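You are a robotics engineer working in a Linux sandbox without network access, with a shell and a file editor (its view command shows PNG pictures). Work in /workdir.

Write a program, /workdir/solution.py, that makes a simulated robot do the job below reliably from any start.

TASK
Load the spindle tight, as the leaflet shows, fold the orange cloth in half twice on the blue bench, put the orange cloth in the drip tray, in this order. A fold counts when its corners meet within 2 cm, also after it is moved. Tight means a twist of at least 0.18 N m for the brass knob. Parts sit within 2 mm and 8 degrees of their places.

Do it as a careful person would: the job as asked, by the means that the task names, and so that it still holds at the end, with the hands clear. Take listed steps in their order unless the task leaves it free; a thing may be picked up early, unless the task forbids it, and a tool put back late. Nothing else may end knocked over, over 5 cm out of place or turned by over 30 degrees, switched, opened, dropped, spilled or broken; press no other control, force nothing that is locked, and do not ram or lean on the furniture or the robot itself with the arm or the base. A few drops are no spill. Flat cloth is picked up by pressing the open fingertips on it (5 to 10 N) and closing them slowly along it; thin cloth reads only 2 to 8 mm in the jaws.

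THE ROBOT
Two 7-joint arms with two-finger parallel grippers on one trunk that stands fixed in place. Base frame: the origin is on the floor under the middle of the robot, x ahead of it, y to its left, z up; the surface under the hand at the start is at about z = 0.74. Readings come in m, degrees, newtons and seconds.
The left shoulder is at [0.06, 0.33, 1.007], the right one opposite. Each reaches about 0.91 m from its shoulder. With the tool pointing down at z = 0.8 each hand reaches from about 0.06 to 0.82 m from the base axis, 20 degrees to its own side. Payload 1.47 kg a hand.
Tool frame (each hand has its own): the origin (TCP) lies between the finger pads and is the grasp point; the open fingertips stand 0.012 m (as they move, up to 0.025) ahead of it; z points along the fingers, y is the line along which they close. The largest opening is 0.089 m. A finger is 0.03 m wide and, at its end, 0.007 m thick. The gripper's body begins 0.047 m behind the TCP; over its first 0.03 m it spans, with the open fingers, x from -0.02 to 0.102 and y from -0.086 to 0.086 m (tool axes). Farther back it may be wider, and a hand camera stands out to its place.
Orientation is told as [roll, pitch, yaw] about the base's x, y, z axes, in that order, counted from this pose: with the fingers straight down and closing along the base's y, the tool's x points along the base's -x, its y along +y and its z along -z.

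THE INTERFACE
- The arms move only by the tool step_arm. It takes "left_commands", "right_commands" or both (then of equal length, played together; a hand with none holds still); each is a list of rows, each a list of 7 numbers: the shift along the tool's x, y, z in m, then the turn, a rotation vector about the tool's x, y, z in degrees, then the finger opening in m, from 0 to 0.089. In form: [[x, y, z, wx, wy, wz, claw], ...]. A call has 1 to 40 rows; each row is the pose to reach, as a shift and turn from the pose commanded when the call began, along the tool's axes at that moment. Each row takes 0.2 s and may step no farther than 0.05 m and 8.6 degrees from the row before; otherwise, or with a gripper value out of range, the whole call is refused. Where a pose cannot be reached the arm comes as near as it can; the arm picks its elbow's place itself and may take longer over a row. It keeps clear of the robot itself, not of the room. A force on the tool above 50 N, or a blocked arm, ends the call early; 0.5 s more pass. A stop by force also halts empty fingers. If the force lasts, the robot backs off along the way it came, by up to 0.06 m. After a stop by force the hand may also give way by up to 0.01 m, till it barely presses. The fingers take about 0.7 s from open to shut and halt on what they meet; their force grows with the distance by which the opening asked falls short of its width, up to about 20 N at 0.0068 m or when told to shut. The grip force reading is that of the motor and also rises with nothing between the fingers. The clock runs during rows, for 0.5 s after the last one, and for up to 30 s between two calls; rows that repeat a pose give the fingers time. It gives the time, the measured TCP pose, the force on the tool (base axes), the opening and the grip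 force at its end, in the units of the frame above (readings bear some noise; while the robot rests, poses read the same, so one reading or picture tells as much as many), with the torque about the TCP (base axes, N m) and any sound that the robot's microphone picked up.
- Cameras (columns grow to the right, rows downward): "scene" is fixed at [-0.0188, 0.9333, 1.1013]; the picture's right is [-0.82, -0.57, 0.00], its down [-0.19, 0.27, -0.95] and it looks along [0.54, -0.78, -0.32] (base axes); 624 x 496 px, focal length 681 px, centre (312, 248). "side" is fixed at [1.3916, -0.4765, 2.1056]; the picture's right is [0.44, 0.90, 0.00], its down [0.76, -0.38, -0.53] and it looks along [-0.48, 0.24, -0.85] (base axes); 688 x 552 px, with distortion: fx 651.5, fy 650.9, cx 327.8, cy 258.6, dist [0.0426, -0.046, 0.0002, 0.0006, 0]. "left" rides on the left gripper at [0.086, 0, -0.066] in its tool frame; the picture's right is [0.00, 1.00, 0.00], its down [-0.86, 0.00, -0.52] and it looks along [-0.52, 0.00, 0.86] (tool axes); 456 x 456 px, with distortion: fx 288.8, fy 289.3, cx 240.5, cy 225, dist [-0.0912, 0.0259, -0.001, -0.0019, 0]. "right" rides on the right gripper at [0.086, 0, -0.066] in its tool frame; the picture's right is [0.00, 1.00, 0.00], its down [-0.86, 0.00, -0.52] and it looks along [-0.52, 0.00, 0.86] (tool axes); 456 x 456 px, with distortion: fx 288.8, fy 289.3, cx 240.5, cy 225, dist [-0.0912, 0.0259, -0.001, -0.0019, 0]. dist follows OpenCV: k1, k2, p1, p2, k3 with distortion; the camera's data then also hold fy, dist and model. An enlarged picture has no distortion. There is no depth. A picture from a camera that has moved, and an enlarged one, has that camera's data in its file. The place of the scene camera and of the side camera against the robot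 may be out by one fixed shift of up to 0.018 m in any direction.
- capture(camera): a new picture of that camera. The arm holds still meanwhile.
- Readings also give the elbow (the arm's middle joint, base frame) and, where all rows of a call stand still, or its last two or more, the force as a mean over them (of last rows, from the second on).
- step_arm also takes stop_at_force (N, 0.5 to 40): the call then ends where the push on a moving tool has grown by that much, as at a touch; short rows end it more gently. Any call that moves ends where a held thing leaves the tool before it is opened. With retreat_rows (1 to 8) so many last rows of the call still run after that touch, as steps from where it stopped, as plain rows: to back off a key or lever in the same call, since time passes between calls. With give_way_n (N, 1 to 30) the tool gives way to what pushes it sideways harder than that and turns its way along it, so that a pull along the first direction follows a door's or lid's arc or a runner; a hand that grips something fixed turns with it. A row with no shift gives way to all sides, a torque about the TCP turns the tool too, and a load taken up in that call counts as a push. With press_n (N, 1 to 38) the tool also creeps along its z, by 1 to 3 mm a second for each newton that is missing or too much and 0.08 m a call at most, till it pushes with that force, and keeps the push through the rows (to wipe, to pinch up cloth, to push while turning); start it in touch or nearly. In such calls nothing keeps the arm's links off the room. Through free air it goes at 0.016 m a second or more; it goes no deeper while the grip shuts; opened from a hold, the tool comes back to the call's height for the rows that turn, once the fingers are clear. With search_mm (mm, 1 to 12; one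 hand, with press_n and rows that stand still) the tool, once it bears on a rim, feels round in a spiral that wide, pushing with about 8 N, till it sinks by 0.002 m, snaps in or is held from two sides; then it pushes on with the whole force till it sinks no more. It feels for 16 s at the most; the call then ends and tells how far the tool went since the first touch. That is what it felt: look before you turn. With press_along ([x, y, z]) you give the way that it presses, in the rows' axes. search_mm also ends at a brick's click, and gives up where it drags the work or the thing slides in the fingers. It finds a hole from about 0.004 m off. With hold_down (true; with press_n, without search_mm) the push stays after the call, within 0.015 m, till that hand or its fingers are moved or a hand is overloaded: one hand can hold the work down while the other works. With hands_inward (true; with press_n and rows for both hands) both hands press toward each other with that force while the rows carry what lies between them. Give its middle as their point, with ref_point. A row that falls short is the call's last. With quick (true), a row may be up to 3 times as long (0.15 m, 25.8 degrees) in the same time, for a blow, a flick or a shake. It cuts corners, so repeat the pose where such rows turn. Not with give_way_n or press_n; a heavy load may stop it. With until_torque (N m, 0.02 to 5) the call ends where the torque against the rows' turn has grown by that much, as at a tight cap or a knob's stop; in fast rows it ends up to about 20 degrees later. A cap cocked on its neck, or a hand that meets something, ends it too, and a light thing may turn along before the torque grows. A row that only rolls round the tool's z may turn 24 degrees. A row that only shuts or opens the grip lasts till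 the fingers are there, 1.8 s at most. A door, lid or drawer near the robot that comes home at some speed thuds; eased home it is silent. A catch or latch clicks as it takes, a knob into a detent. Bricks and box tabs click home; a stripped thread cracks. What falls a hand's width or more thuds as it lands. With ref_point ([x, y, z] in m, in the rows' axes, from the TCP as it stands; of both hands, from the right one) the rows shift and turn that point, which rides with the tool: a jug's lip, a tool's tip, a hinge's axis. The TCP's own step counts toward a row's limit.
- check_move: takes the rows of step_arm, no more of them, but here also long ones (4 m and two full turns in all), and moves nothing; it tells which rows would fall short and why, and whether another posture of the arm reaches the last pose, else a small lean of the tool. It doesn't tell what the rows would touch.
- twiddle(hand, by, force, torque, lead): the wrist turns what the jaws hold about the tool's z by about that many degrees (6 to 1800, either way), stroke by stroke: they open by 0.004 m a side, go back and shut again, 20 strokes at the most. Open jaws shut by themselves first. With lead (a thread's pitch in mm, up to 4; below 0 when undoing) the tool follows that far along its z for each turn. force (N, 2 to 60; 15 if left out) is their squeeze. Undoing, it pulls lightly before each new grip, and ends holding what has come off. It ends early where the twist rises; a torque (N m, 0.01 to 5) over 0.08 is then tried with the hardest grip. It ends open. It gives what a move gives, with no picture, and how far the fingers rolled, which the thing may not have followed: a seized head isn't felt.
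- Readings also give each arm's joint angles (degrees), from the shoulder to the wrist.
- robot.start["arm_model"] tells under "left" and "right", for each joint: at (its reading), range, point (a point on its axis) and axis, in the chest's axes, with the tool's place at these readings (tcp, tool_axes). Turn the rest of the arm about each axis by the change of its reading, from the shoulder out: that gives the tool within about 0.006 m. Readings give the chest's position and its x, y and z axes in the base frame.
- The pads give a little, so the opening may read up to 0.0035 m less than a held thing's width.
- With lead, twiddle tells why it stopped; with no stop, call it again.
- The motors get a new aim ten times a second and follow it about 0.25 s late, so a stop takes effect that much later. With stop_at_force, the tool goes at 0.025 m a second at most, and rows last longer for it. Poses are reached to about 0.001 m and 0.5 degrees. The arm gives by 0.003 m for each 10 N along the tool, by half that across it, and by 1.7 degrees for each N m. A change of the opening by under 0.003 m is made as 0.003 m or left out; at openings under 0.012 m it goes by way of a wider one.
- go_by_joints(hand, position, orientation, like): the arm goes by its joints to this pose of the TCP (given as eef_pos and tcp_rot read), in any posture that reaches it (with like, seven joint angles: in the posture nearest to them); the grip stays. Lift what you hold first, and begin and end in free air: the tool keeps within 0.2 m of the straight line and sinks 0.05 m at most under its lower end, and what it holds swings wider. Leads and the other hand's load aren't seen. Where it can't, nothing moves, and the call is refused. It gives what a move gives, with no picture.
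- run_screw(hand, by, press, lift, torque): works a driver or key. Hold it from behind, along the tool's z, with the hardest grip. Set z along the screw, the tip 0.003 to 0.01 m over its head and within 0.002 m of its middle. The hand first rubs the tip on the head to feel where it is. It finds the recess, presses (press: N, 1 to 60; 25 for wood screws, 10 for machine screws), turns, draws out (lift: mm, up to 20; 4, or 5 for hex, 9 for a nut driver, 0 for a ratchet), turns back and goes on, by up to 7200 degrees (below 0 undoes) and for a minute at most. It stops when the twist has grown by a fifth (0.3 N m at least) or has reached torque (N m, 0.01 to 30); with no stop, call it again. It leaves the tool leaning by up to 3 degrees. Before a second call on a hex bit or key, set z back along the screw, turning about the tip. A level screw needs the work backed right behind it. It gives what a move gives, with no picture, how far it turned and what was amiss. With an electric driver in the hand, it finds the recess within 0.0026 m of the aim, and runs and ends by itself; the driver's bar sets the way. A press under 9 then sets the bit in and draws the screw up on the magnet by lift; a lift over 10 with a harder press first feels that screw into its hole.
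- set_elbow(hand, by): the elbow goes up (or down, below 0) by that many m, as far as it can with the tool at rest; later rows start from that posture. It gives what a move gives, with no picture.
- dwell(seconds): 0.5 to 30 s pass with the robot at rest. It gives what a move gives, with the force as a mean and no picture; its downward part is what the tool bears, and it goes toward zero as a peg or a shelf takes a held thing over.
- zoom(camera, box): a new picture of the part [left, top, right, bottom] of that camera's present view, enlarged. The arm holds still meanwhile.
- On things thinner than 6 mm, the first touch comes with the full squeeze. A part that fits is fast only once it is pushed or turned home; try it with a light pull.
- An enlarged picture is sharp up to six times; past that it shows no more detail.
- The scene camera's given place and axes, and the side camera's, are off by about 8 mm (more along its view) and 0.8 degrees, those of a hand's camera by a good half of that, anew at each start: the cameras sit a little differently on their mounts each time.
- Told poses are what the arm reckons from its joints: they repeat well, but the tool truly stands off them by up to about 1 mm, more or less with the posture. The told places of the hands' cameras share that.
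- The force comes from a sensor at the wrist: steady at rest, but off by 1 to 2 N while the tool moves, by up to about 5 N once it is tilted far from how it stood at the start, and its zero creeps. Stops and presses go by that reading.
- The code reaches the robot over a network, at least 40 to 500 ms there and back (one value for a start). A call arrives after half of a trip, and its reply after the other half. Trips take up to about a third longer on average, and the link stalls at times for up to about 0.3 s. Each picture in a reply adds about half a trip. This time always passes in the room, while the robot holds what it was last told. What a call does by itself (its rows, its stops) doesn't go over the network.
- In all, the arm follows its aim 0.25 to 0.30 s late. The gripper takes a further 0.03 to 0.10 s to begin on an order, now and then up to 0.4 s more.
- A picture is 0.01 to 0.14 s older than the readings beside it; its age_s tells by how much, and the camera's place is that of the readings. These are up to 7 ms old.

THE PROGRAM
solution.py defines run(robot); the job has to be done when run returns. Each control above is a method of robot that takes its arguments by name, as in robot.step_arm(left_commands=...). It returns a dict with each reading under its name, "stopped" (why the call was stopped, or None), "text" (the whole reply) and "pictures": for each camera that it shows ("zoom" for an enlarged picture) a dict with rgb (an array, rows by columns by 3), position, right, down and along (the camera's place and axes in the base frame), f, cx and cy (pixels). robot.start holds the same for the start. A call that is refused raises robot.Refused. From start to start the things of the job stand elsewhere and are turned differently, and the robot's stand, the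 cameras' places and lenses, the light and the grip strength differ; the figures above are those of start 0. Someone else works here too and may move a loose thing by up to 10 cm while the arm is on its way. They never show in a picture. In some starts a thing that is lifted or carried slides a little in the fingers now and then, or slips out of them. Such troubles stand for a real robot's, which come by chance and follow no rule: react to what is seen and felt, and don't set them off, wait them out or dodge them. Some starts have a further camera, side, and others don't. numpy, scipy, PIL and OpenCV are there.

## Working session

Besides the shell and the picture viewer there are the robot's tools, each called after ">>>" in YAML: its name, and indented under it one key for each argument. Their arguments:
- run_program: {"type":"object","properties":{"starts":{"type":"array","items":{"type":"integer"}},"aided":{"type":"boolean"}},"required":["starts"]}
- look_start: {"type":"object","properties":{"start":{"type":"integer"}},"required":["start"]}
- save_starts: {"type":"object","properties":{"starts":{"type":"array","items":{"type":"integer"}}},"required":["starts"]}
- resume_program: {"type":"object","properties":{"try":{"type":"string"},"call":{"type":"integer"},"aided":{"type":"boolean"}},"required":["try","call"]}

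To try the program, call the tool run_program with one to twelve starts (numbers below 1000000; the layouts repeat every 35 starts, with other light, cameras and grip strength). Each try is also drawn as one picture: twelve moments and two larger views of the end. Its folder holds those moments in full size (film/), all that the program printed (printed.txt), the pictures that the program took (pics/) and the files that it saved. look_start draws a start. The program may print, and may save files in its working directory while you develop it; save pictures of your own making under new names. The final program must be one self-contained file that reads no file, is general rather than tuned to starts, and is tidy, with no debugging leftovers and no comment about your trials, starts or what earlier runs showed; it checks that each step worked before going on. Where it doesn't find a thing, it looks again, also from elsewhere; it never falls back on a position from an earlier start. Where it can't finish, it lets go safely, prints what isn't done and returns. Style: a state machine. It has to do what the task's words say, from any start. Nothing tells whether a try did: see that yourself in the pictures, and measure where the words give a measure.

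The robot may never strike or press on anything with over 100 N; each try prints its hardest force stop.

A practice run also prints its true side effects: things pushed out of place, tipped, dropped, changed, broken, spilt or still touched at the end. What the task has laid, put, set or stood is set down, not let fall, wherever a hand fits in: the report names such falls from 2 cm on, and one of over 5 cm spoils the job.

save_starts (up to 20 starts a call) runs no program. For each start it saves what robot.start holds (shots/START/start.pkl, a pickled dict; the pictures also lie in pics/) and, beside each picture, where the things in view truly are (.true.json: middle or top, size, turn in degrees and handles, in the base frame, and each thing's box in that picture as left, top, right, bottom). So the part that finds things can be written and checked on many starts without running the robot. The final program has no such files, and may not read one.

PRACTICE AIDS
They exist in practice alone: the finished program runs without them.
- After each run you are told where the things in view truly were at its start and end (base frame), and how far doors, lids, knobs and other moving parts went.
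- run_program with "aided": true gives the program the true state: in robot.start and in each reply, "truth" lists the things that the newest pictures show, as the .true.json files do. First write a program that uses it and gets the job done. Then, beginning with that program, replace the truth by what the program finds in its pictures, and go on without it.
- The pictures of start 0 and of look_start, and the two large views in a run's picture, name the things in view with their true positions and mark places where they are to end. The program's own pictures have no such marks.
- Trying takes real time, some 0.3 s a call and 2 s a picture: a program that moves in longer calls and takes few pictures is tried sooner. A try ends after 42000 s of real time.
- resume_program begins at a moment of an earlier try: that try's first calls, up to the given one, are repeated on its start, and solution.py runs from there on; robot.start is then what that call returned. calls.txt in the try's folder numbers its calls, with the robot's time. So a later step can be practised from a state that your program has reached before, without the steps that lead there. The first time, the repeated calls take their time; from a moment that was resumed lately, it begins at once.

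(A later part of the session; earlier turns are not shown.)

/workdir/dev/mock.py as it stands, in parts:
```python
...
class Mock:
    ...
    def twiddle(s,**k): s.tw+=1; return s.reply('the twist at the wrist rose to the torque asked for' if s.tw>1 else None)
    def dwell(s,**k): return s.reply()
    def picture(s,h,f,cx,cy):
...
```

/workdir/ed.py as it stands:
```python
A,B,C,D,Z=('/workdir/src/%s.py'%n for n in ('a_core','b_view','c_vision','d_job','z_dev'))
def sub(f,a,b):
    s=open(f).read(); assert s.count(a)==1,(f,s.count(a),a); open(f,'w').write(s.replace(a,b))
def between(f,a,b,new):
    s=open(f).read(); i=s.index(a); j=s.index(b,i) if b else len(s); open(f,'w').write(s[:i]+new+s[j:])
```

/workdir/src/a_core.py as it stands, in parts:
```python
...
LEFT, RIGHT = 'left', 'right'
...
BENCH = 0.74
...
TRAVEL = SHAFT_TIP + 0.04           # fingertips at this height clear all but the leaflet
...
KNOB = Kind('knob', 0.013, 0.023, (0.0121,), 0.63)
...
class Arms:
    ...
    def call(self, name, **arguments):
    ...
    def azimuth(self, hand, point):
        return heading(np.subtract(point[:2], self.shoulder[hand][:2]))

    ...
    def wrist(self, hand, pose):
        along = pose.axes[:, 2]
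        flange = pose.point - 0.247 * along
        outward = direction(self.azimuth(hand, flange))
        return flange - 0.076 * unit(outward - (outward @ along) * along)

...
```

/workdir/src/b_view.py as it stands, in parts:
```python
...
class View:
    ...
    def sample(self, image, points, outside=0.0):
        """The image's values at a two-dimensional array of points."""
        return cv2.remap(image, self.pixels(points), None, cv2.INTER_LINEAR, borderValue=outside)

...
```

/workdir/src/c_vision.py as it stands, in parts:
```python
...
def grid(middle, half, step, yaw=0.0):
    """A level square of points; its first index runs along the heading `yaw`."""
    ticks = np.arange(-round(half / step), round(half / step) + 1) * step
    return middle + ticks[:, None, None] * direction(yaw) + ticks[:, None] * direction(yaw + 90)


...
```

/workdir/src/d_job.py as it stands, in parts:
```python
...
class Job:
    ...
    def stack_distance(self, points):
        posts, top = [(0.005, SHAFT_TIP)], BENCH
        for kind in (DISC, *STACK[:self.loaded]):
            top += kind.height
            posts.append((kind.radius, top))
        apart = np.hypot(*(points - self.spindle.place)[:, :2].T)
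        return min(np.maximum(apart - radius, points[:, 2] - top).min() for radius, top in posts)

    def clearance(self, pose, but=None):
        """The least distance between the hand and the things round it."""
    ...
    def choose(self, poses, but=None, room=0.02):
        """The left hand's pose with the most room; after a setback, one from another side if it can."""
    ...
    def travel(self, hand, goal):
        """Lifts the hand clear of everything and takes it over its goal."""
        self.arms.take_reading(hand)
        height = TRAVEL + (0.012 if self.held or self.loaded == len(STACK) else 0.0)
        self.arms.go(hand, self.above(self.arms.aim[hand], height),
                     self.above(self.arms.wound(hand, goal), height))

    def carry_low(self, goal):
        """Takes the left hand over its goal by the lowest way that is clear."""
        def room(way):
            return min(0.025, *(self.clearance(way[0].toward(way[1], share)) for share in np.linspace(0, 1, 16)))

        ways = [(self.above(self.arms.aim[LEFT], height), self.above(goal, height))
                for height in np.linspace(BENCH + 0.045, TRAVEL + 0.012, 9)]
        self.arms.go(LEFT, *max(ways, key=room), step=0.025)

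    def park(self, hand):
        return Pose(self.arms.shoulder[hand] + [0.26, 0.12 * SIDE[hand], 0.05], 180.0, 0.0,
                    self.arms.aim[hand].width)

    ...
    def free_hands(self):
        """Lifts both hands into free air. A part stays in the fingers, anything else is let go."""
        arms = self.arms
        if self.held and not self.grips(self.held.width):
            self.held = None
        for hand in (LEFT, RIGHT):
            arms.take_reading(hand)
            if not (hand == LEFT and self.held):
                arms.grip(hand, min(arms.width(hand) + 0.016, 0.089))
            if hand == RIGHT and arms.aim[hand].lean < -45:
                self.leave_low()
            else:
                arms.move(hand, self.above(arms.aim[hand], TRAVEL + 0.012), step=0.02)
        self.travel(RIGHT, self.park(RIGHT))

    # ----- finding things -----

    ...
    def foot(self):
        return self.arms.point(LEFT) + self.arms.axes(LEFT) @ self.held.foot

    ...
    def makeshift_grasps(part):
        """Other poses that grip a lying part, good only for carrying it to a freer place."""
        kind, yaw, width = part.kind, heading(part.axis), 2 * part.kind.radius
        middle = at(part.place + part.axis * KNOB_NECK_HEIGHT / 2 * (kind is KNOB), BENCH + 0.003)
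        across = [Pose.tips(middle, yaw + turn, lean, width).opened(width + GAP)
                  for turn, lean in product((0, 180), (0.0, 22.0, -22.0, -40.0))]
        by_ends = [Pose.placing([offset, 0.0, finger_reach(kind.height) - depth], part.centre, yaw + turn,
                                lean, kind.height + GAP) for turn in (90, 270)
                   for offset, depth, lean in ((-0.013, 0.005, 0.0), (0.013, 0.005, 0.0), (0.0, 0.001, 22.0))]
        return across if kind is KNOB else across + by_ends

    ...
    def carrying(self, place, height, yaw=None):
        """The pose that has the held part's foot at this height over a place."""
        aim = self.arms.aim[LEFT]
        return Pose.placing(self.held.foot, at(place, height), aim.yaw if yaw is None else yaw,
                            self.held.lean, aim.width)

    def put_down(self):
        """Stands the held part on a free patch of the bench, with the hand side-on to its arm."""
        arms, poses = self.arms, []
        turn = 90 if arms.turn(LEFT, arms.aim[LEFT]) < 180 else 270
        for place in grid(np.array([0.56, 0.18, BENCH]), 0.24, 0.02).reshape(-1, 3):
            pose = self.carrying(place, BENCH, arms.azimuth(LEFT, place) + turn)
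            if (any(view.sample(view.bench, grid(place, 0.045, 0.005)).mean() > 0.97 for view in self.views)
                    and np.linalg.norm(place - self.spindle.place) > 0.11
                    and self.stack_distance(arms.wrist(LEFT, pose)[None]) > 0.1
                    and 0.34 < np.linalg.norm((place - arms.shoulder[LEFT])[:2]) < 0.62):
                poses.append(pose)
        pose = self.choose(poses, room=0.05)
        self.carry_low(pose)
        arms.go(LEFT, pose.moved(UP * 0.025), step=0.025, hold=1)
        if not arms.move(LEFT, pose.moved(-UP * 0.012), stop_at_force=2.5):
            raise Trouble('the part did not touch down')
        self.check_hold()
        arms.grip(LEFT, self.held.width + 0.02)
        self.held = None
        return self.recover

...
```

```bash
cd /workdir && python3 - <<'E'
from ed import *
sub(D,"return across if kind is KNOB else across + by_ends","return across if part.axis[2] else across + by_ends")
sub(D,"return min(0.025, *(self.clearance(way","return min(0.012, *(self.clearance(way")
sub(D,"np.linspace(BENCH + 0.045, TRAVEL + 0.012, 9)","np.linspace(BENCH + 0.05, TRAVEL + 0.012, 9)")
between(D,'    def put_down','        self.carry_low(pose)','''    def put_down(self):
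        """Stands the held part on a free patch of the bench, with the hand side-on to its arm."""
        def is_free(place):
            patch = grid(place, 0.045, 0.005)
            vacated = np.linalg.norm(patch - self.foot(), axis=2) < 0.04
            return any(np.maximum(view.sample(view.bench, patch), vacated).mean() > 0.97 for view in self.views)

        arms, poses = self.arms, []
        turn = 90 if arms.turn(LEFT, arms.aim[LEFT]) < 180 else 270
        for place in grid(np.array([0.56, 0.18, BENCH]), 0.24, 0.02).reshape(-1, 3):
            pose = self.carrying(place, BENCH, arms.azimuth(LEFT, place) + turn)
            if (0.34 < np.linalg.norm((place - arms.shoulder[LEFT])[:2]) < 0.62
                    and np.linalg.norm(place - self.spindle.place) > 0.11
                    and self.stack_distance(arms.wrist(LEFT, pose)[None]) > 0.1 and is_free(place)):
                poses.append(pose)
        pose = self.choose(poses, room=0.025)
''')
sub(D,'''        self.travel(RIGHT, self.park(RIGHT))

    # ----- finding''','''        arms.call('set_elbow', hand=LEFT, by=0.3)
        self.travel(RIGHT, self.park(RIGHT))

    # ----- finding''')
E
sed -i 's/    def dwell(s,\*\*k): return s.reply()/    def dwell(s,**k): return s.reply()\n    set_elbow=dwell/' dev/mock.py
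./bld a_core b_view c_vision d_job z_dev; export OMP_NUM_THREADS=1; for s in 25 28; do for t in lietilt lie; do for a in 0 60 120 200 250 300; do echo $s slip7$t@$a; done; done; done | xargs -P2 -L1 ./mk3 | grep -v 'slip;OK;$'; ./bld a_core b_view c_vision d_job z_dev s_lie
```

```text
25 slip7lietilt@0 1p OK;
25 slip7lietilt@60 1p OK;
25 slip7lietilt@200 1p OK;
25 slip7lietilt@120 1p OK;
25 slip7lietilt@300 1p OK;
25 slip7lietilt@250 1p OK;
25 slip7lie@0 1p OK;
25 slip7lie@60 1p OK;
25 slip7lie@120 1p OK;
25 slip7lie@200 1p OK;
25 slip7lie@250 1p OK;
25 slip7lie@300 1p OK;
28 slip7lietilt@0 1p OK;
28 slip7lietilt@60 1p OK;
28 slip7lietilt@120 1p OK;
28 slip7lietilt@200 1p OK;
28 slip7lietilt@300 1p OK;
28 slip7lietilt@250 1p OK;
28 slip7lie@0 1p OK;
28 slip7lie@60 1p OK;
28 slip7lie@120 1p OK;
28 slip7lie@200 1p OK;
28 slip7lie@300 1p OK;
28 slip7lie@250 1p OK;
```

>>> resume_program:
  try: "050_start28"
  call: 220
  aided: true

```text
start 28: the program ran to its end; ended at 284 s after 8 calls; force stops 0; side effects: none; picture: runs/053_start28/film.png
truly, at the start (base frame, m): dipping spindle middle [0.468, 0.16, 0.795], turned -137.0 degrees; white spacer middle [0.455, 0.373, 0.747], turned -92.0 degrees; large stator middle [0.364, 0.342, 0.75], turned -133.0 degrees; white spacer middle [0.391, 0.241, 0.747], turned 40.0 degrees; medium stator middle [0.563, 0.316, 0.748], turned -68.0 degrees; white spacer middle [0.253, 0.128, 0.747], turned 50.0 degrees; small stator middle [0.566, 0.452, 0.747], turned -155.0 degrees; brass knob middle [0.27, 0.24, 0.751], turned -23.0 degrees; orange cloth middle [0.426, -0.094, 0.741], its own corners [[0.264, 0.036, 0.741], [0.291, -0.251, 0.741], [0.588, -0.224, 0.741], [0.558, 0.058, 0.741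]], 100% lying open; blue bench top [0.55, -0.05, 0.74], turned -90.0 degrees; drip tray top [0.461, -0.418, 0.744], turned -124.0 degrees; leaflet middle [0.719, 0.277, 0.873], turned -87.0 degrees; drip tray middle [0.461, -0.418, 0.75], turned -124.0 degrees
truly, at the end (base frame, m): dipping spindle middle [0.467, 0.16, 0.795], turned -137.0 degrees; white spacer middle [0.467, 0.159, 0.789], turned -92.0 degrees; large stator middle [0.467, 0.16, 0.772], turned -133.0 degrees; white spacer middle [0.467, 0.159, 0.755], turned 40.0 degrees; medium stator middle [0.467, 0.16, 0.804], turned -71.0 degrees; white spacer middle [0.467, 0.16, 0.82], turned 50.0 degrees; small stator middle [0.466, 0.16, 0.834], turned 172.0 degrees; brass knob middle [0.26, 0.233, 0.753], turned -41.0 degrees; orange cloth middle [0.426, -0.094, 0.741], its own corners [[0.264, 0.036, 0.741], [0.291, -0.251, 0.741], [0.588, -0.224, 0.741], [0.558, 0.058, 0.741]], 100% lying open; blue bench top [0.55, -0.05, 0.74], turned -90.0 degrees; drip tray top [0.461, -0.418, 0.744], turned -124.0 degrees; leaflet middle [0.719, 0.277, 0.873], turned -87.0 degrees; drip tray middle [0.461, -0.418, 0.75], turned -124.0 degrees
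```

```bash
cd /workdir; cat runs/053_start28/dbg.txt | tail -30; cat runs/053_start28/printed.txt | tail -20; cat runs/053_start28/calls.txt | tail -12; cat src/s_lie.py
```

```text
[0] recover 275.2
[6] survey 281.1
  File "solution.py", line 1477, in g
    STATE['state'] = f.__name__; note(f'[{self.arms.robot.n}]', f.__name__, self.arms.reply['time_s']); r = f(self)
  File "solution.py", line 935, in survey
    close_up = self.eyes.close_up(LEFT, spot + UP * 0.01, 0.055)
  File "solution.py", line 414, in close_up
    lens, axes = self.arms.robot.start['pictures'][hand], self.arms.axes(hand)
KeyError: 'left'
seats [] spot errs [0.0, 0.0] time 284.1 pics 1
217 271.0 s step_arm
218 272.7 s step_arm
219 273.9 s step_arm
220 275.2 s step_arm
221 276.0 s step_arm
222 277.4 s step_arm
223 278.2 s step_arm
224 279.0 s step_arm
225 280.1 s set_elbow
226 281.1 s step_arm
227 284.1 s step_arm
228 284.2 s capture
FIX_ = [-0.002299934664649778, 0.002779699669819126, 0.0011038729349827378, -0.0005515346292707634, -0.008236379077191436, 0.002746177946089451]
def drive(job, state, until):
    for _ in range(40):
        if state in until or state is None or job.setbacks > 5: return state
        try: state = state()
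        except (Trouble, ValueError) as t: print(state.__name__, t); state = job.recover; job.setbacks += 1
def START(job):
    global STACK
    arms = job.arms
    if arms.reply['time_s'] > 0:
        job.calibrated = True; job.loaded = 6; job.eyes.fix[LEFT] = np.array(FIX_); job.spindle = Thing(DISC, [0.4647, 0.1604])
        job.wake = job.recover; job.run(); return
    drive(job, job.wake, [job.fetch, job.feel_stack]); k = int(arms.robot.start['left_joint angles'][0] * 10) % 3
    plans = ([(KNOB, 0.0), (KNOB, 22.0), (SPACER, 22.0)], [(KNOB, 22.0), (KNOB, 'flip'), (SMALL, 22.0)], [(SPACER, 22.0), (KNOB, 0.0), (LARGE, 22.0)])[k]
    for kind, how in plans:
        note('==', kind.name, how); S = list(STACK); S.remove(kind); STACK = (kind, *S); job.setbacks = 0
        job.leans = lambda part: [22.0 if how else 0.0]
        if drive(job, job.fetch, [job.lift_off, job.put_down]) not in (job.lift_off, job.put_down): return
        del job.leans
        job.held = job.held._replace(lean=RAISING_LEAN, fit_to_load=False)
        drive(job, job.put_down, [job.fetch, job.feel_stack])
        if how == 'flip' and job.loose and [t for t in job.loose if t.kind is KNOB and t.lies]:
            job.grasps = lambda part: [Pose.placing([-0.007, 0.0, finger_reach(0.026) - 0.005], part.centre + part.axis * 0.0055, heading(part.axis), 18.0, 0.026 + GAP)]
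            drive(job, job.fetch, [job.put_down]); del job.grasps
            drive(job, job.put_down, [job.fetch, job.feel_stack])
        note('== recover')
        for _ in range(4):
            if all(t.stands for t in job.loose): break
            drive(job, drive(job, job.fetch, [job.recover]), [job.fetch, job.feel_stack])
        if len(job.loose) < 7: note('== lost'); return
        note('== stands', all(t.stands for t in job.loose), len(job.loose))
```

```bash
cd /workdir; wc -l src/*.py; cat src/a_core.py
```

```text
   325 src/a_core.py
   115 src/b_view.py
    43 src/c_aided.py
   269 src/c_vision.py
   721 src/d_job.py
    70 src/old_b_view.py
   388 src/old_d_job.py
     5 src/s_cal.py
    31 src/s_lie.py
    20 src/s_pinch.py
    28 src/s_pinch2.py
    32 src/s_pinch3.py
     7 src/s_res.py
    82 src/z_dev.py
  2136 total
"""Loads the dipping spindle, folds the orange cloth twice and lays it in the drip tray.

Lengths are in metres, angles in degrees, places in the base frame unless said otherwise.
"""
from functools import cached_property
from itertools import product
from typing import NamedTuple

import cv2
import numpy as np
from scipy.optimize import least_squares
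from scipy.spatial.distance import cdist
from scipy.spatial.transform import Rotation

# ---------------------------------------------------------------------------------------------
# The things of the job
# ---------------------------------------------------------------------------------------------

LEFT, RIGHT = 'left', 'right'
SIDE = {LEFT: 1, RIGHT: -1}
UP = np.array([0.0, 0.0, 1.0])
BENCH = 0.74
SHAFT_TIP = BENCH + 0.110
TRAVEL = SHAFT_TIP + 0.04           # fingertips at this height clear all but the leaflet
LEAFLET_WIDTH, LEAFLET_HEIGHT, LEAFLET_DEPTH, LEAFLET_LEAN = 0.42, 0.265, 0.2, 30.0
TRAY_SIDE, TRAY_HEIGHT = 0.225, 0.02
THREAD_PITCH_MM = 1.25
KNOB_NECK_RADIUS, KNOB_NECK_HEIGHT = 0.008, 0.011
KNOB_SLOPE = 0.45                   # of its axis, when it lies on both its head and its neck
CLOTH_SIDE = 0.292


class Kind(NamedTuple):
    """A round thing. Standing, it shows round edges of the radii `rings`, at least this clearly."""
    name: str
    radius: float
    height: float
    rings: tuple
    clarity: float = 0.55


DISC = Kind('spindle', 0.035, 0.008, (0.035,), 0.33)
SPACER = Kind('spacer', 0.008, 0.014, (0.0042, 0.0084))
LARGE = Kind('large stator', 0.024, 0.020, (0.0041, 0.0086))
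MEDIUM = Kind('medium stator', 0.020, 0.017, (0.0041, 0.0086))
SMALL = Kind('small stator', 0.016, 0.015, (0.0041, 0.0086))
KNOB = Kind('knob', 0.013, 0.023, (0.0121,), 0.63)
STATORS = (LARGE, MEDIUM, SMALL)
KINDS = (DISC, SPACER, *STATORS, KNOB)
STACK = (SPACER, LARGE, SPACER, MEDIUM, SPACER, SMALL, KNOB)     # the leaflet's order


class Thing:
    """A round thing, where it was last seen, and the way its axis points from foot to top."""

    def __init__(self, kind, place, axis=UP):
        self.kind, self.place, self.axis = kind, at(place, BENCH), axis
        self.way_from_cloth = None

    @property
    def stands(self):
        return self.axis[2] > 0.5

    @property
    def lies(self):
        return abs(self.axis[2]) < 0.5

    @property
    def height(self):
        return 2 * self.kind.radius if self.lies else self.kind.height

    @property
    def centre(self):
        return self.place + UP * self.height / 2


class Hold(NamedTuple):
    """A part in the left hand: its foot in the tool's frame, and the lean that has that lowest."""
    kind: Kind
    width: float
    foot: np.ndarray
    lean: float
    fit_to_load: bool


class Trouble(Exception):
    """A step did not work out."""


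# ---------------------------------------------------------------------------------------------
# Geometry of the hand
# ---------------------------------------------------------------------------------------------

CAMERA_PLACE = np.array([0.086, 0.0, -0.066])
CAMERA_TILT = 31.1


def at(point, z):
    return np.array([point[0], point[1], z])


def unit(vector):
    return vector / np.linalg.norm(vector)


def heading(vector):
    return np.degrees(np.arctan2(vector[1], vector[0]))


def direction(angle):
    return np.array([np.cos(np.radians(angle)), np.sin(np.radians(angle)), 0.0])


def tool_axes(roll, pitch, yaw):
    turn = Rotation.from_euler('xyz', [roll, pitch, yaw], degrees=True)
    return turn.as_matrix() @ np.diag([-1.0, 1.0, -1.0])


def finger_reach(width):
    """How far the fingertips stand ahead of the TCP; they swing on 55 mm links."""
    return np.sqrt(0.055 ** 2 - (width / 2 - 0.009) ** 2) - 0.030


class Pose(NamedTuple):
    """TCP and opening. At yaw 0 the camera is on the robot's side; lean tips the hand toward it."""
    point: np.ndarray
    yaw: float
    lean: float
    width: float

    @property
    def axes(self):
        return tool_axes(0.0, -self.lean, self.yaw)

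    @classmethod
    def placing(cls, own, point, yaw, lean, width):
        """The pose that brings `own`, a point in the tool's frame, to `point`."""
        return cls(point - tool_axes(0.0, -lean, yaw) @ own, yaw, lean, width)

    @classmethod
    def tips(cls, point, yaw, lean, width):
        """The pose whose lowest fingertip edge is at `point`."""
        return cls.placing([0.012 * np.sign(lean), 0.0, finger_reach(width)], point, yaw, lean, width)

    def moved(self, shift):
        return self._replace(point=self.point + shift)

    def opened(self, width):
        return self._replace(width=width)

    def toward(self, other, share):
        return Pose(*(a + (b - a) * share for a, b in zip(self, other)))

    def outline(self):
        """Points all over the hand, for clearance checks."""
        half, tip = self.width / 2, finger_reach(self.width)
        boxes = [((-0.015, 0.015), (half, half + 0.008), (tip - 0.012, tip)),
                 ((-0.015, 0.015), (half, half + 0.016), (tip - 0.040, tip - 0.012)),
                 ((-0.015, 0.015), (0.0, half + 0.030), (-0.047, tip - 0.040)),
                 ((-0.020, 0.020), (0.0, 0.080), (-0.077, -0.047)),
                 ((-0.040, 0.040), (0.0, 0.075), (-0.160, -0.077)),
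                 ((-0.060, 0.090), (0.0, 0.020), (-0.140, -0.100)),
                 ((0.070, 0.105), (0.0, 0.015), (-0.100, -0.055)),
                 ((-0.045, 0.045), (0.045, 0.045), (-0.280, -0.160))]
        points = np.vstack([np.mgrid[tuple(slice(a, b, 1j * (2 + (b - a) // 0.009)) for a, b in box)]
                            .reshape(3, -1).T for box in boxes])
        return np.vstack([points, points * [1, -1, 1]]) @ self.axes.T + self.point


# ---------------------------------------------------------------------------------------------
# The arms
# ---------------------------------------------------------------------------------------------

class Arms:
    """Plays paths of poses and keeps track of what each arm was last told."""

    def __init__(self, robot):
        self.robot, self.reply = robot, robot.start
        self.shoulder, self.aim, self.aim_axes = {}, {}, {}
        for hand in (LEFT, RIGHT):
            self.shoulder[hand] = np.add(robot.start['chest position'],
                                         robot.start['arm_model'][hand]['point'][0])
            self.aim[hand] = Pose(self.point(hand), 0.0, 0.0, min(self.width(hand), 0.089))
            self.take_reading(hand)

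    def call(self, name, **arguments):
        try:
            reply = getattr(self.robot, name)(**arguments)
        except self.robot.Refused as refusal:
            raise Trouble(f'{name} was refused') from refusal
        if 'left_eef_pos' in reply:
            self.reply = reply
        return reply

    def point(self, hand):
        return np.array(self.reply[hand + '_eef_pos'], float)

    def axes(self, hand):
        return tool_axes(*self.reply[hand + '_tcp_rot'])

    def width(self, hand):
        return self.reply[hand + '_gripper_width']

    def lift_force(self, hand):
        return self.reply[hand + '_wrist_force'][2]

    def azimuth(self, hand, point):
        return heading(np.subtract(point[:2], self.shoulder[hand][:2]))

    def wound(self, hand, pose):
        """The same pose, its yaw counted within the one full turn that the last joint allows."""
        stop = self.azimuth(hand, pose.point)
        return pose._replace(yaw=stop + (pose.yaw - stop) % 360)

    def turn(self, hand, pose):
        return (pose.yaw - self.azimuth(hand, pose.point)) % 360

    def wrist(self, hand, pose):
        along = pose.axes[:, 2]
        flange = pose.point - 0.247 * along
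        outward = direction(self.azimuth(hand, flange))
        return flange - 0.076 * unit(outward - (outward @ along) * along)

    def reaches(self, hand, pose):
        """Whether the pose keeps off a stretched or folded arm, a straight wrist and the last joint's stops."""
        turn = self.turn(hand, pose)
        return (0.19 < np.linalg.norm(self.wrist(hand, pose) - self.shoulder[hand]) < 0.638
                and 14 < turn < 346 and (pose.lean > -35 or abs(turn - 180) > 50))

    def take_reading(self, hand):
        """Takes the measured pose for the commanded one."""
        point, axes = self.point(hand), self.axes(hand)
        near = self.azimuth(hand, point) + 180 + SIDE[hand] * self.reply[hand + '_joint angles'][6]
        yaw = near + (heading(axes[:, 1]) - 90 - near + 180) % 360 - 180
        lean = heading([-axes[2, 2], axes[:, 2] @ direction(yaw)])
        self.aim[hand], self.aim_axes[hand] = Pose(point, yaw, lean, self.aim[hand].width), axes

    def error(self, hand, pose):
        turn = Rotation.from_matrix(self.axes(hand).T @ pose.axes).magnitude()
        return np.linalg.norm(self.point(hand) - pose.point), np.degrees(turn)

    def play(self, paths, step=0.04, ramp=0, hold=0, **options):
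        """Moves the hands through their waypoints together; returns why it stopped early, or None.

        A row covers `step` at most. With `ramp`, each leg takes so many rows and the fingers move
        evenly over them; `hold` repeats the last pose.
        """
        tracks = [{hand: self.aim[hand] for hand in paths}]
        for goals in zip(*paths.values()):
            legs = {hand: (tracks[-1][hand], goal) for hand, goal in zip(paths, goals)}
            count = int(np.ceil(max(max(np.linalg.norm(b.point - a.point) / step, ramp, 1,
                                        np.hypot(b.yaw - a.yaw, b.lean - a.lean) / 7.5)
                                    for a, b in legs.values())))
            tracks += [{hand: (a if ramp else a.opened(b.width)).toward(b, row / count)
                        for hand, (a, b) in legs.items()} for row in range(1, count + 1)]
        tracks = tracks[1:] + tracks[-1:] * hold
        turns = any(abs(row[hand].yaw - self.aim[hand].yaw) > 150 for row in tracks for hand in row)
        size = 20 if turns else 40
        for first in range(0, len(tracks), size):
            stopped = self._send(tracks[first:first + size], options)
            if stopped:
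                return stopped
        return None

    def _send(self, rows, options):
        commands = {}
        for hand in rows[0]:
            origin, back = self.aim[hand].point, self.aim_axes[hand].T
            commands[hand + '_commands'] = [
                [*(back @ (row[hand].point - origin)).tolist(),
                 *Rotation.from_matrix(back @ row[hand].axes).as_rotvec(degrees=True).tolist(),
                 float(row[hand].width)] for row in rows]
        stopped = self.call('step_arm', **commands, **options)['stopped']
        for hand in rows[0]:
            pose = rows[-1][hand]
            if stopped:
                pose = min((row[hand] for row in rows[::-1]),
                           key=lambda pose: np.dot(self.error(hand, pose), [1, 0.001]))
            if stopped or 'press_n' in options:
                pose = pose._replace(point=self.point(hand))
            self.aim[hand], self.aim_axes[hand] = pose, pose.axes
        return stopped

    def move(self, hand, *poses, **options):
        return self.play({hand: poses}, **options)

    def sweep(self, paths, **options):
        """Plays paths that have to be run to their end."""
        for remainder in (paths, {hand: [poses[-1]] * 2 for hand, poses in paths.items()}):
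            stopped = self.play(remainder, **options)
            if stopped:
                raise Trouble(stopped)
            errors = np.array([self.error(hand, poses[-1]) for hand, poses in paths.items()])
            if (errors < [0.01, 3]).all():
                return
        for hand in paths:
            self.take_reading(hand)
        raise Trouble('an arm fell short')

    def go(self, hand, *poses, **options):
        self.sweep({hand: poses}, **options)

    def settle(self, hand, pose):
        """Goes to a pose in free air and takes out what is left of the error."""
        self.go(hand, pose, hold=1)
        distance, turn = self.error(hand, pose)
        if distance > 0.0005 or turn > 0.5:
            self.take_reading(hand)
            self.go(hand, pose, hold=1)

    def grip(self, hand, width):
        for _ in range(3):
            if not self.move(hand, self.aim[hand].opened(width)):
                return

    def swing(self, hand, pose, wrist=80):
        """Goes by the joints to a pose high in free air, into the posture with the elbow up."""
        pose = self.wound(hand, pose)
        azimuth = self.azimuth(hand, pose.point)
        roll = np.clip(pose.yaw - azimuth - 180, -170, 170)
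        like = [-SIDE[hand] * azimuth, 0, 0, 120, 0, wrist, SIDE[hand] * roll]
        self.call('go_by_joints', hand=hand, position=pose.point.tolist(),
                  orientation=[0.0, float(-pose.lean), float((pose.yaw + 180) % 360 - 180)],
                  like=[float(angle) for angle in like])
        self.aim[hand], self.aim_axes[hand] = pose.opened(self.aim[hand].width), pose.axes
```

```bash
cd /workdir; cat src/b_view.py src/c_vision.py
```

```text
# ---------------------------------------------------------------------------------------------
# Pictures
# ---------------------------------------------------------------------------------------------

class View:
    """A picture with its camera; `fix` is the mount's error (shift, turn) in the camera's axes."""

    def __init__(self, picture, fix):
        self.picture = picture
        told = np.array([picture['right'], picture['down'], picture['along']], float).T
        self.centre = picture['position'] + told @ fix[:3]
        self.axes = told @ Rotation.from_rotvec(fix[3:]).as_matrix()
        self.focal = np.array([picture['f'], picture.get('fy', picture['f'])])
        self.middle = np.array([picture['cx'], picture['cy']])
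        self.bend = np.array(picture.get('dist', np.zeros(5)), float)

    def pixels(self, points):
        local = (points - self.centre) @ self.axes
        x, y = np.moveaxis(np.clip(local[..., :2] / np.maximum(local[..., 2:], 1e-6), -3, 3), -1, 0)
        k1, k2, p1, p2, k3 = self.bend
        r2 = x * x + y * y
        radial = 1 + r2 * (k1 + r2 * (k2 + r2 * k3))
        bent = np.stack([x * radial + 2 * p1 * x * y + p2 * (r2 + 2 * x * x),
                         y * radial + 2 * p2 * x * y + p1 * (r2 + 2 * y * y)], -1)
        return (bent * self.focal + self.middle).astype(np.float32)

    def sample(self, image, points, outside=0.0):
        """The image's values at a two-dimensional array of points."""
        return cv2.remap(image, self.pixels(points), None, cv2.INTER_LINEAR, borderValue=outside)

    def sight_line(self, point):
        return point + np.linspace(0, 1, 100)[:, None] * (self.centre - point)

    @cached_property
    def shade(self):
        return np.log(cv2.GaussianBlur(self.picture['rgb'].astype(np.float32), (0, 0), 0.7) + 8)

    @cached_property
    def tints(self):
        """Blueness, greenness and lightness, each counted from the bench's."""
        red, green, blue = np.moveaxis(self.shade, -1, 0)
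        tints = np.dstack([blue - red, green - red, (red + green + blue) / 3])
        lit = tints[tints[..., 2] >= min(np.log(45), np.median(tints[..., 2]))]
        bench = np.median(lit[lit[:, 0] > np.percentile(lit[:, 0], 90) - 0.12], axis=0)
        return np.moveaxis(tints - np.maximum(bench, np.float32([0.17, 0.1, 0])), -1, 0)

    @cached_property
    def bluish(self):
        """Whatever has the bench's hue, however dark."""
        blue, green, _ = self.tints
        return np.clip((blue + 0.22) / 0.12, 0, 1) * (green < 0.15 + blue / 2)

    @cached_property
    def bench(self):
        return self.bluish * (self.tints[2] > -0.7)

    @cached_property
    def cloth(self):
        blue, green, light = self.tints
        size = int(self.focal[0] * 0.006 / (self.centre[2] - BENCH)) * 2 + 1
        orange = ((blue < -0.7) & (green < -0.42) & (light > -1.0)).astype(np.float32)
        return cv2.morphologyEx(orange, cv2.MORPH_OPEN, np.ones((size, size), np.uint8))

    @cached_property
    def brass(self):
        blue, green, _ = self.tints
        return ((blue < -0.55) & (green > -0.42)).astype(np.float32)

    @cached_property
    def clutter(self):
        """Whatever is neither bench nor cloth."""
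        return 1 - np.maximum(self.bench, cv2.dilate(self.cloth, np.ones((3, 3), np.uint8)))


class Eyes:
    """The hand cameras."""

    def __init__(self, arms):
        self.arms = arms
        self.fix = {hand: np.zeros(6) for hand in (LEFT, RIGHT)}

    def look(self, hand):
        return View(self.arms.call('capture', camera=hand)['pictures'][hand], self.fix[hand])

    def close_up(self, hand, point, size):
        """An enlarged picture of what lies within `size` of the point."""
        lens, axes = self.arms.robot.start['pictures'][hand], self.arms.axes(hand)
        sin, cos = np.sin(np.radians(CAMERA_TILT)), np.cos(np.radians(CAMERA_TILT))
        local = np.array([[0, 1, 0], [-cos, 0, -sin], [-sin, 0, cos]]) @ (
            axes.T @ (point - self.arms.point(hand)) - CAMERA_PLACE)
        middle = local[:2] / local[2] * lens['f'] + [lens['cx'], lens['cy']]
        half = min(lens['f'] * size / local[2], 220)
        middle = np.clip(middle, half, np.array(lens['rgb'].shape[1::-1]) - half)
        box = [int(round(value)) for value in (*(middle - half), *(middle + half))]
        return View(self.arms.call('zoom', camera=hand, box=box)['pictures']['zoom'], self.fix[hand])

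    def calibrate(self, hand, sightings):
        """Fits the mount's error to (view, point) sightings of one point; returns that point."""
        def misfit(guess):
            terms = [guess[:3] / 0.008, guess[3:6] / 0.008]
            for view, point in sightings:
                fixed = View(view.picture, guess[:6])
                ray = fixed.axes @ view.axes.T @ (point - view.centre)
                seen = fixed.centre + ray * (point[2] - fixed.centre[2]) / ray[2]
                terms.append((seen[:2] - guess[6:]) / 0.0004)
            return np.concatenate(terms)

        fit = least_squares(misfit, np.r_[self.fix[hand], sightings[-1][1][:2]], x_scale=0.001)
        note('calibration misfit', np.abs(fit.fun).max())
        if np.abs(fit.fun).max() > 4:
            raise Trouble('the sightings do not agree')
        self.fix[hand] = fit.x[:6]
        return at(fit.x[6:], BENCH)


# ---------------------------------------------------------------------------------------------
# Finding round things
# ---------------------------------------------------------------------------------------------

def grid(middle, half, step, yaw=0.0):
    """A level square of points; its first index runs along the heading `yaw`."""
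    ticks = np.arange(-round(half / step), round(half / step) + 1) * step
    return middle + ticks[:, None, None] * direction(yaw) + ticks[:, None] * direction(yaw + 90)


def band(inner, outer):
    """Weights that average over a ring of so many cells, and each cell's bearing from its middle."""
    ticks = np.arange(-int(outer + 1), int(outer + 1) + 1)
    cells = np.add.outer(ticks, 1j * ticks)
    weights = np.clip(np.minimum(np.abs(cells) - inner, outer - np.abs(cells)) + 0.5, 0, 1)
    return weights / weights.sum(), np.angle(cells)


def peak(score):
    return np.unravel_index(score.argmax(), score.shape)


def footprints(view, kind, points, step):
    """How well a standing thing of this kind at each point would fill its outline, and no more."""
    solid = np.minimum(*(view.sample(view.clutter, points + UP * share * kind.height, 0.5)
                         for share in (0.4, 1.0)))
    radius, gap = kind.radius / step, 0.001 / step
    whole, rim, round_it = (cv2.filter2D(solid, -1, band(inner, outer)[0]) for inner, outer in (
        (-1, radius - gap), (radius - 4 * gap, radius - gap), (radius + 1.5 * gap, radius + 4.5 * gap)))
    return np.minimum(whole, rim) - round_it


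def trace_ring(view, centre, radius, reach=0.001):
    """The points of the sharpest edge near a level circle."""
    rays = np.array([direction(angle) for angle in range(0, 360, 5)])
    offsets = np.linspace(-reach, reach, 33)
    colours = np.exp(view.sample(view.shade, centre + rays[:, None] * (radius + offsets)[:, None]))
    steep = np.linalg.norm(np.gradient(colours, axis=1), axis=2)
    best = steep.max(1)
    weights = np.maximum(steep - 0.6 * best[:, None], 1e-9)
    edge = centre + rays * (radius + weights @ offsets / weights.sum(1))[:, None]
    return edge[best >= 0.3 * np.median(best)]


def find_rings(view, radii, centre, reach):
    """The middle of level concentric edges within `reach` of `centre`, and how clear they are."""
    step = 0.0003 + 0.005 * radii[-1]
    points = grid(centre, radii[-1] + reach + 4 * step, step)
    along, across = np.gradient(cv2.GaussianBlur(view.sample(view.shade, points), (0, 0), 1), axis=(0, 1))
    edges = ((along + 1j * across) ** 2).mean(-1)       # squared, so either polarity counts
    edges /= np.abs(edges) + 0.02 ** 2
    score = 0
    for radius in radii:
        weights, bearing = band(radius / step - 1, radius / step + 1)
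        score += (cv2.filter2D(edges.real, -1, weights * np.cos(2 * bearing))
                  + cv2.filter2D(edges.imag, -1, weights * np.sin(2 * bearing))) / len(radii)
    score[np.linalg.norm(points - centre, axis=2) > reach] = 0
    centre = points[peak(score)]
    edge = [trace_ring(view, centre, radius)[:, :2] for radius in radii]
    fit = least_squares(lambda x: np.concatenate([np.hypot(*(ring - x[:2]).T) - radius * x[2]
                                                  for ring, radius in zip(edge, radii)]),
                        [*centre[:2], 1.0], loss='soft_l1', f_scale=1e-4, x_scale=[1e-3, 1e-3, 0.1])
    return at(fit.x, centre[2]), score.max()


def find_standing(view, kind, guess, reach=0.012):
    """The thing of this kind that stands on one of its ends near `guess`, or None."""
    def is_brass(centre):
        return view.sample(view.brass, grid(centre, 0.008, 0.0005)).mean() > 0.2

    top = at(guess, BENCH + kind.height)
    if kind is KNOB:
        neck, score = find_rings(view, (SPACER.rings[0], KNOB_NECK_RADIUS), top, reach + 0.005)
        if score > SPACER.clarity:
            return Thing(kind, neck, -UP) if is_brass(neck) else None
    centre, score = find_rings(view, kind.rings, top, reach)
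    if score > kind.clarity and (kind in (DISC, KNOB) or not is_brass(centre)):
        return Thing(kind, centre)
    return None


def silhouette(view, thing, points, step):
    """The cells of the grid `points` that a lying thing hides."""
    kind, turn = thing.kind, np.linspace(0, 2 * np.pi, 32)[:, None]
    side = unit(np.cross(UP, thing.axis))
    rim = np.cos(turn) * side + np.sin(turn) * np.cross(thing.axis, side)
    neck = KNOB_NECK_HEIGHT if kind is KNOB else 0.0
    mask = np.zeros(points.shape[:2], np.uint8)
    for radius, ends in ((kind.radius, (neck, kind.height)), (KNOB_NECK_RADIUS, (0.0, neck))):
        rays = np.vstack([thing.centre + thing.axis * (end - kind.height / 2) + radius * rim
                          for end in ends]) - view.centre
        cast = view.centre + rays * (points[0, 0, 2] - view.centre[2]) / rays[:, 2:]
        cells = np.round((cast - points[0, 0])[:, 1::-1] / step * 16).astype(np.int32)
        cv2.fillConvexPoly(mask, cv2.convexHull(cells), 1, shift=4)
    return mask


def find_lying(view, kinds, guess, reach=0.012, axis=None):
    """The thing of one of these kinds that lies near `guess`, roughly along `axis` if given, or None."""
    step, fits = 0.0004, []
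    for kind in kinds:
        if axis is None:
            ways = product(range(0, 360 if kind is KNOB else 180, 5), {0.0, KNOB_SLOPE * (kind is KNOB)})
        else:
            ways = product(heading(axis) + np.arange(-15, 16, 5), [KNOB_SLOPE * (axis[2] > 0)])
        middle, half = at(guess, BENCH + kind.radius), 1.7 * kind.radius + 0.004
        points = grid(middle, half, step)
        solid = view.sample(view.clutter if kind in STATORS else np.minimum(view.clutter, 1 - view.bluish),
                            grid(middle, half + reach, step), 0.5)
        for yaw, slope in ways:
            way = unit(direction(yaw) + UP * slope)
            mask = silhouette(view, Thing(kind, guess, way), points, step)
            inner = mask - cv2.erode(mask, None, iterations=4)
            outer = cv2.dilate(mask, None, iterations=4) - mask
            weights = (mask / mask.sum() + inner / inner.sum()) / 2 - outer / outer.sum()
            score = cv2.matchTemplate(solid, weights.astype(np.float32), cv2.TM_CCORR)
            shift = (np.array(peak(score)) - (len(score) - 1) / 2) * step
            fits.append((score.max(), Thing(kind, guess + at(shift, 0), way)))
    score, thing = max(fits, key=lambda fit: fit[0])
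    return thing if score > (0.6 if axis is None else 0.5) else None


def identify(view, guess):
    """The thing that a close-up shows near `guess`, or None."""
    points, fits = grid(guess, 0.055, 0.0006), []
    for kind in KINDS:
        score = footprints(view, kind, points, 0.0006)
        score[np.linalg.norm(points - guess, axis=2) > 0.012] = 0
        fits.append((score.max(), kind, points[peak(score)]))
    for score, kind, place in sorted(fits, key=lambda fit: -fit[0]):
        thing = find_standing(view, kind, place, 0.005) if score > 0.35 else None
        if thing:
            return thing
    return find_lying(view, set(STACK), guess)


def way_from_cloth(view, thing):
    """The level way out from cloth that lies beside a thing or over it, or None."""
    reach = thing.kind.radius + 0.018
    points = grid(thing.centre, reach, 0.002)
    offsets = (thing.centre - points)[view.sample(view.cloth, points) > 0.5]
    offsets = offsets[np.linalg.norm(offsets, axis=1) < reach]
    return direction(heading(offsets.mean(0))) if len(offsets) > 10 else None


def find_spots(view, middle, half):
    """The places within `half` of `middle` where something round seems to be, the clearest first."""
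    points, spots = grid(middle, half, 0.002), []
    scores = np.array([footprints(view, kind, points, 0.002) for kind in KINDS])
    while scores.max() > 0.48:
        which, *cell = peak(scores)
        spots.append(points[tuple(cell)])
        for score, kind in zip(scores, KINDS):
            score[np.linalg.norm(points - spots[-1], axis=2) < KINDS[which].radius + 0.8 * kind.radius] = 0
    return spots


# ---------------------------------------------------------------------------------------------
# Finding the leaflet, the cloth and the tray
# ---------------------------------------------------------------------------------------------

class Leaflet(NamedTuple):
    """The middle of the leaflet's front edge on the bench, and the level way that it leans."""
    place: np.ndarray
    yaw: float

    def distance(self, points):
        side, depth, height = np.array([direction(self.yaw + 90), direction(self.yaw), UP]) @ (
            points - self.place).T
        lean = np.radians(LEAFLET_LEAN)
        return np.max([height * np.sin(lean) - depth * np.cos(lean), depth - LEAFLET_DEPTH,
                       np.abs(side) - LEAFLET_WIDTH / 2, height - LEAFLET_HEIGHT], axis=0).min()


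def best_turned(score_of, middle, half, step, yaws):
    """The score, place and yaw of the highest peak of `score_of` over turned grids."""
    fits = []
    for yaw in yaws:
        points = grid(middle, half, step, yaw)
        score = score_of(points)
        fits.append((score.max(), points[peak(score)], yaw))
    return max(fits, key=lambda fit: fit[0])


def find_leaflet(view, middle):
    """Looks for a long straight edge with the bench before it and white paper behind it."""
    paper, step = view.clutter * (view.tints[2] > -0.1), 0.003

    def score_of(points):
        edge = np.roll(view.sample(paper, points), -1, 0) * np.roll(view.sample(view.bench, points), 1, 0)
        return cv2.blur(edge, (round(LEAFLET_WIDTH / step), 1), borderType=cv2.BORDER_CONSTANT)

    score, place, yaw = best_turned(score_of, middle, 0.36, step, np.arange(-40.0, 41.0))
    return Leaflet(place, yaw) if score > 0.35 else None


def find_tray(view, middle):
    """Looks for a square of the tray's size with bench all round it; returns its middle and yaw."""
    step = 0.003
    inner, gap, outer = (2 * round((TRAY_SIDE + more) / step / 2) + 1 for more in (-0.004, 0.008, 0.04))

    def score_of(points):
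        bench = view.sample(view.bench, points)
        round_it = (cv2.boxFilter(bench, -1, (outer, outer), normalize=False)
                    - cv2.boxFilter(bench, -1, (gap, gap), normalize=False)) / (outer ** 2 - gap ** 2)
        return cv2.blur(view.sample(1 - view.bench, points), (inner, inner)) ** 3 * round_it

    score, place, yaw = best_turned(score_of, at(middle, BENCH + TRAY_HEIGHT), 0.33, step,
                                    np.arange(-45.0, 45.0, 1.5))
    return (at(place, BENCH), yaw) if score > 0.65 else None


class Cloth(NamedTuple):
    """The rectangle that the cloth covers; `yaw` is the heading of its length, roughly ahead."""
    middle: np.ndarray
    yaw: float
    length: float
    width: float

    @property
    def ahead(self):
        return direction(self.yaw)

    @property
    def left(self):
        return direction(self.yaw + 90)

    def measures(self, length, width, slack=0.03):
        """Whether it covers these shares of its side."""
        excess = np.array([self.length - length * CLOTH_SIDE, self.width - width * CLOTH_SIDE])
        return -0.02 < excess.min() and excess.max() < slack


def find_cloth(view, middle, thickness=0.002):
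    """The cloth within sight, or None."""
    step = 0.0015
    points = grid(at(middle, BENCH + thickness), 0.42, step)
    mask = (view.sample(view.cloth, points) > 0.5).astype(np.uint8)
    outlines = cv2.findContours(mask, cv2.RETR_EXTERNAL, cv2.CHAIN_APPROX_NONE)[0]
    outline = max(outlines, key=cv2.contourArea, default=None)
    if outline is None or cv2.contourArea(outline) * step ** 2 < 0.004:
        return None
    edge = points[outline[:, 0, 1], outline[:, 0, 0]]
    yaw = (45 - cv2.minAreaRect(outline)[2]) % 90 - 45
    axes = np.array([direction(yaw), direction(yaw + 90), UP])
    low, high = np.percentile(edge @ axes.T, [8, 92], axis=0)
    return Cloth(at((low + high) / 2 @ axes, BENCH), yaw, *(high - low + step)[:2])


def cloth_across(view, point, yaw):
    """The middle and the length of the cloth along the line through a point."""
    step = 0.001
    points = grid(at(point, BENCH + 0.002), 0.18, step, yaw)[:, 170:191]
    cover = view.sample(view.cloth, points)
    return at(np.tensordot(cover, points) / max(cover.sum(), 1.0), BENCH), cover.mean(1).sum() * step


def cloth_has_moved(before, now, margin, arch):
    """Whether the cloth's edges differ by over `margin` between two views; it may stand `arch` high."""
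    step = 0.003
    points = grid(at(now.centre, BENCH + 0.002), 0.21, step)
    block = np.ones((2 * round(margin / step) + 1,) * 2, np.uint8)
    changed = sum((cv2.erode(before.sample(was, points), block)
                   * now.sample(has, points) * now.sample(has, points + UP * arch)).sum()
                  for was, has in ((before.bench, now.cloth), (before.cloth, now.bench)))
    note('changed cm2', changed * step ** 2 * 1e4) if changed > 10 else None
    return changed * step ** 2 > 0.001
```

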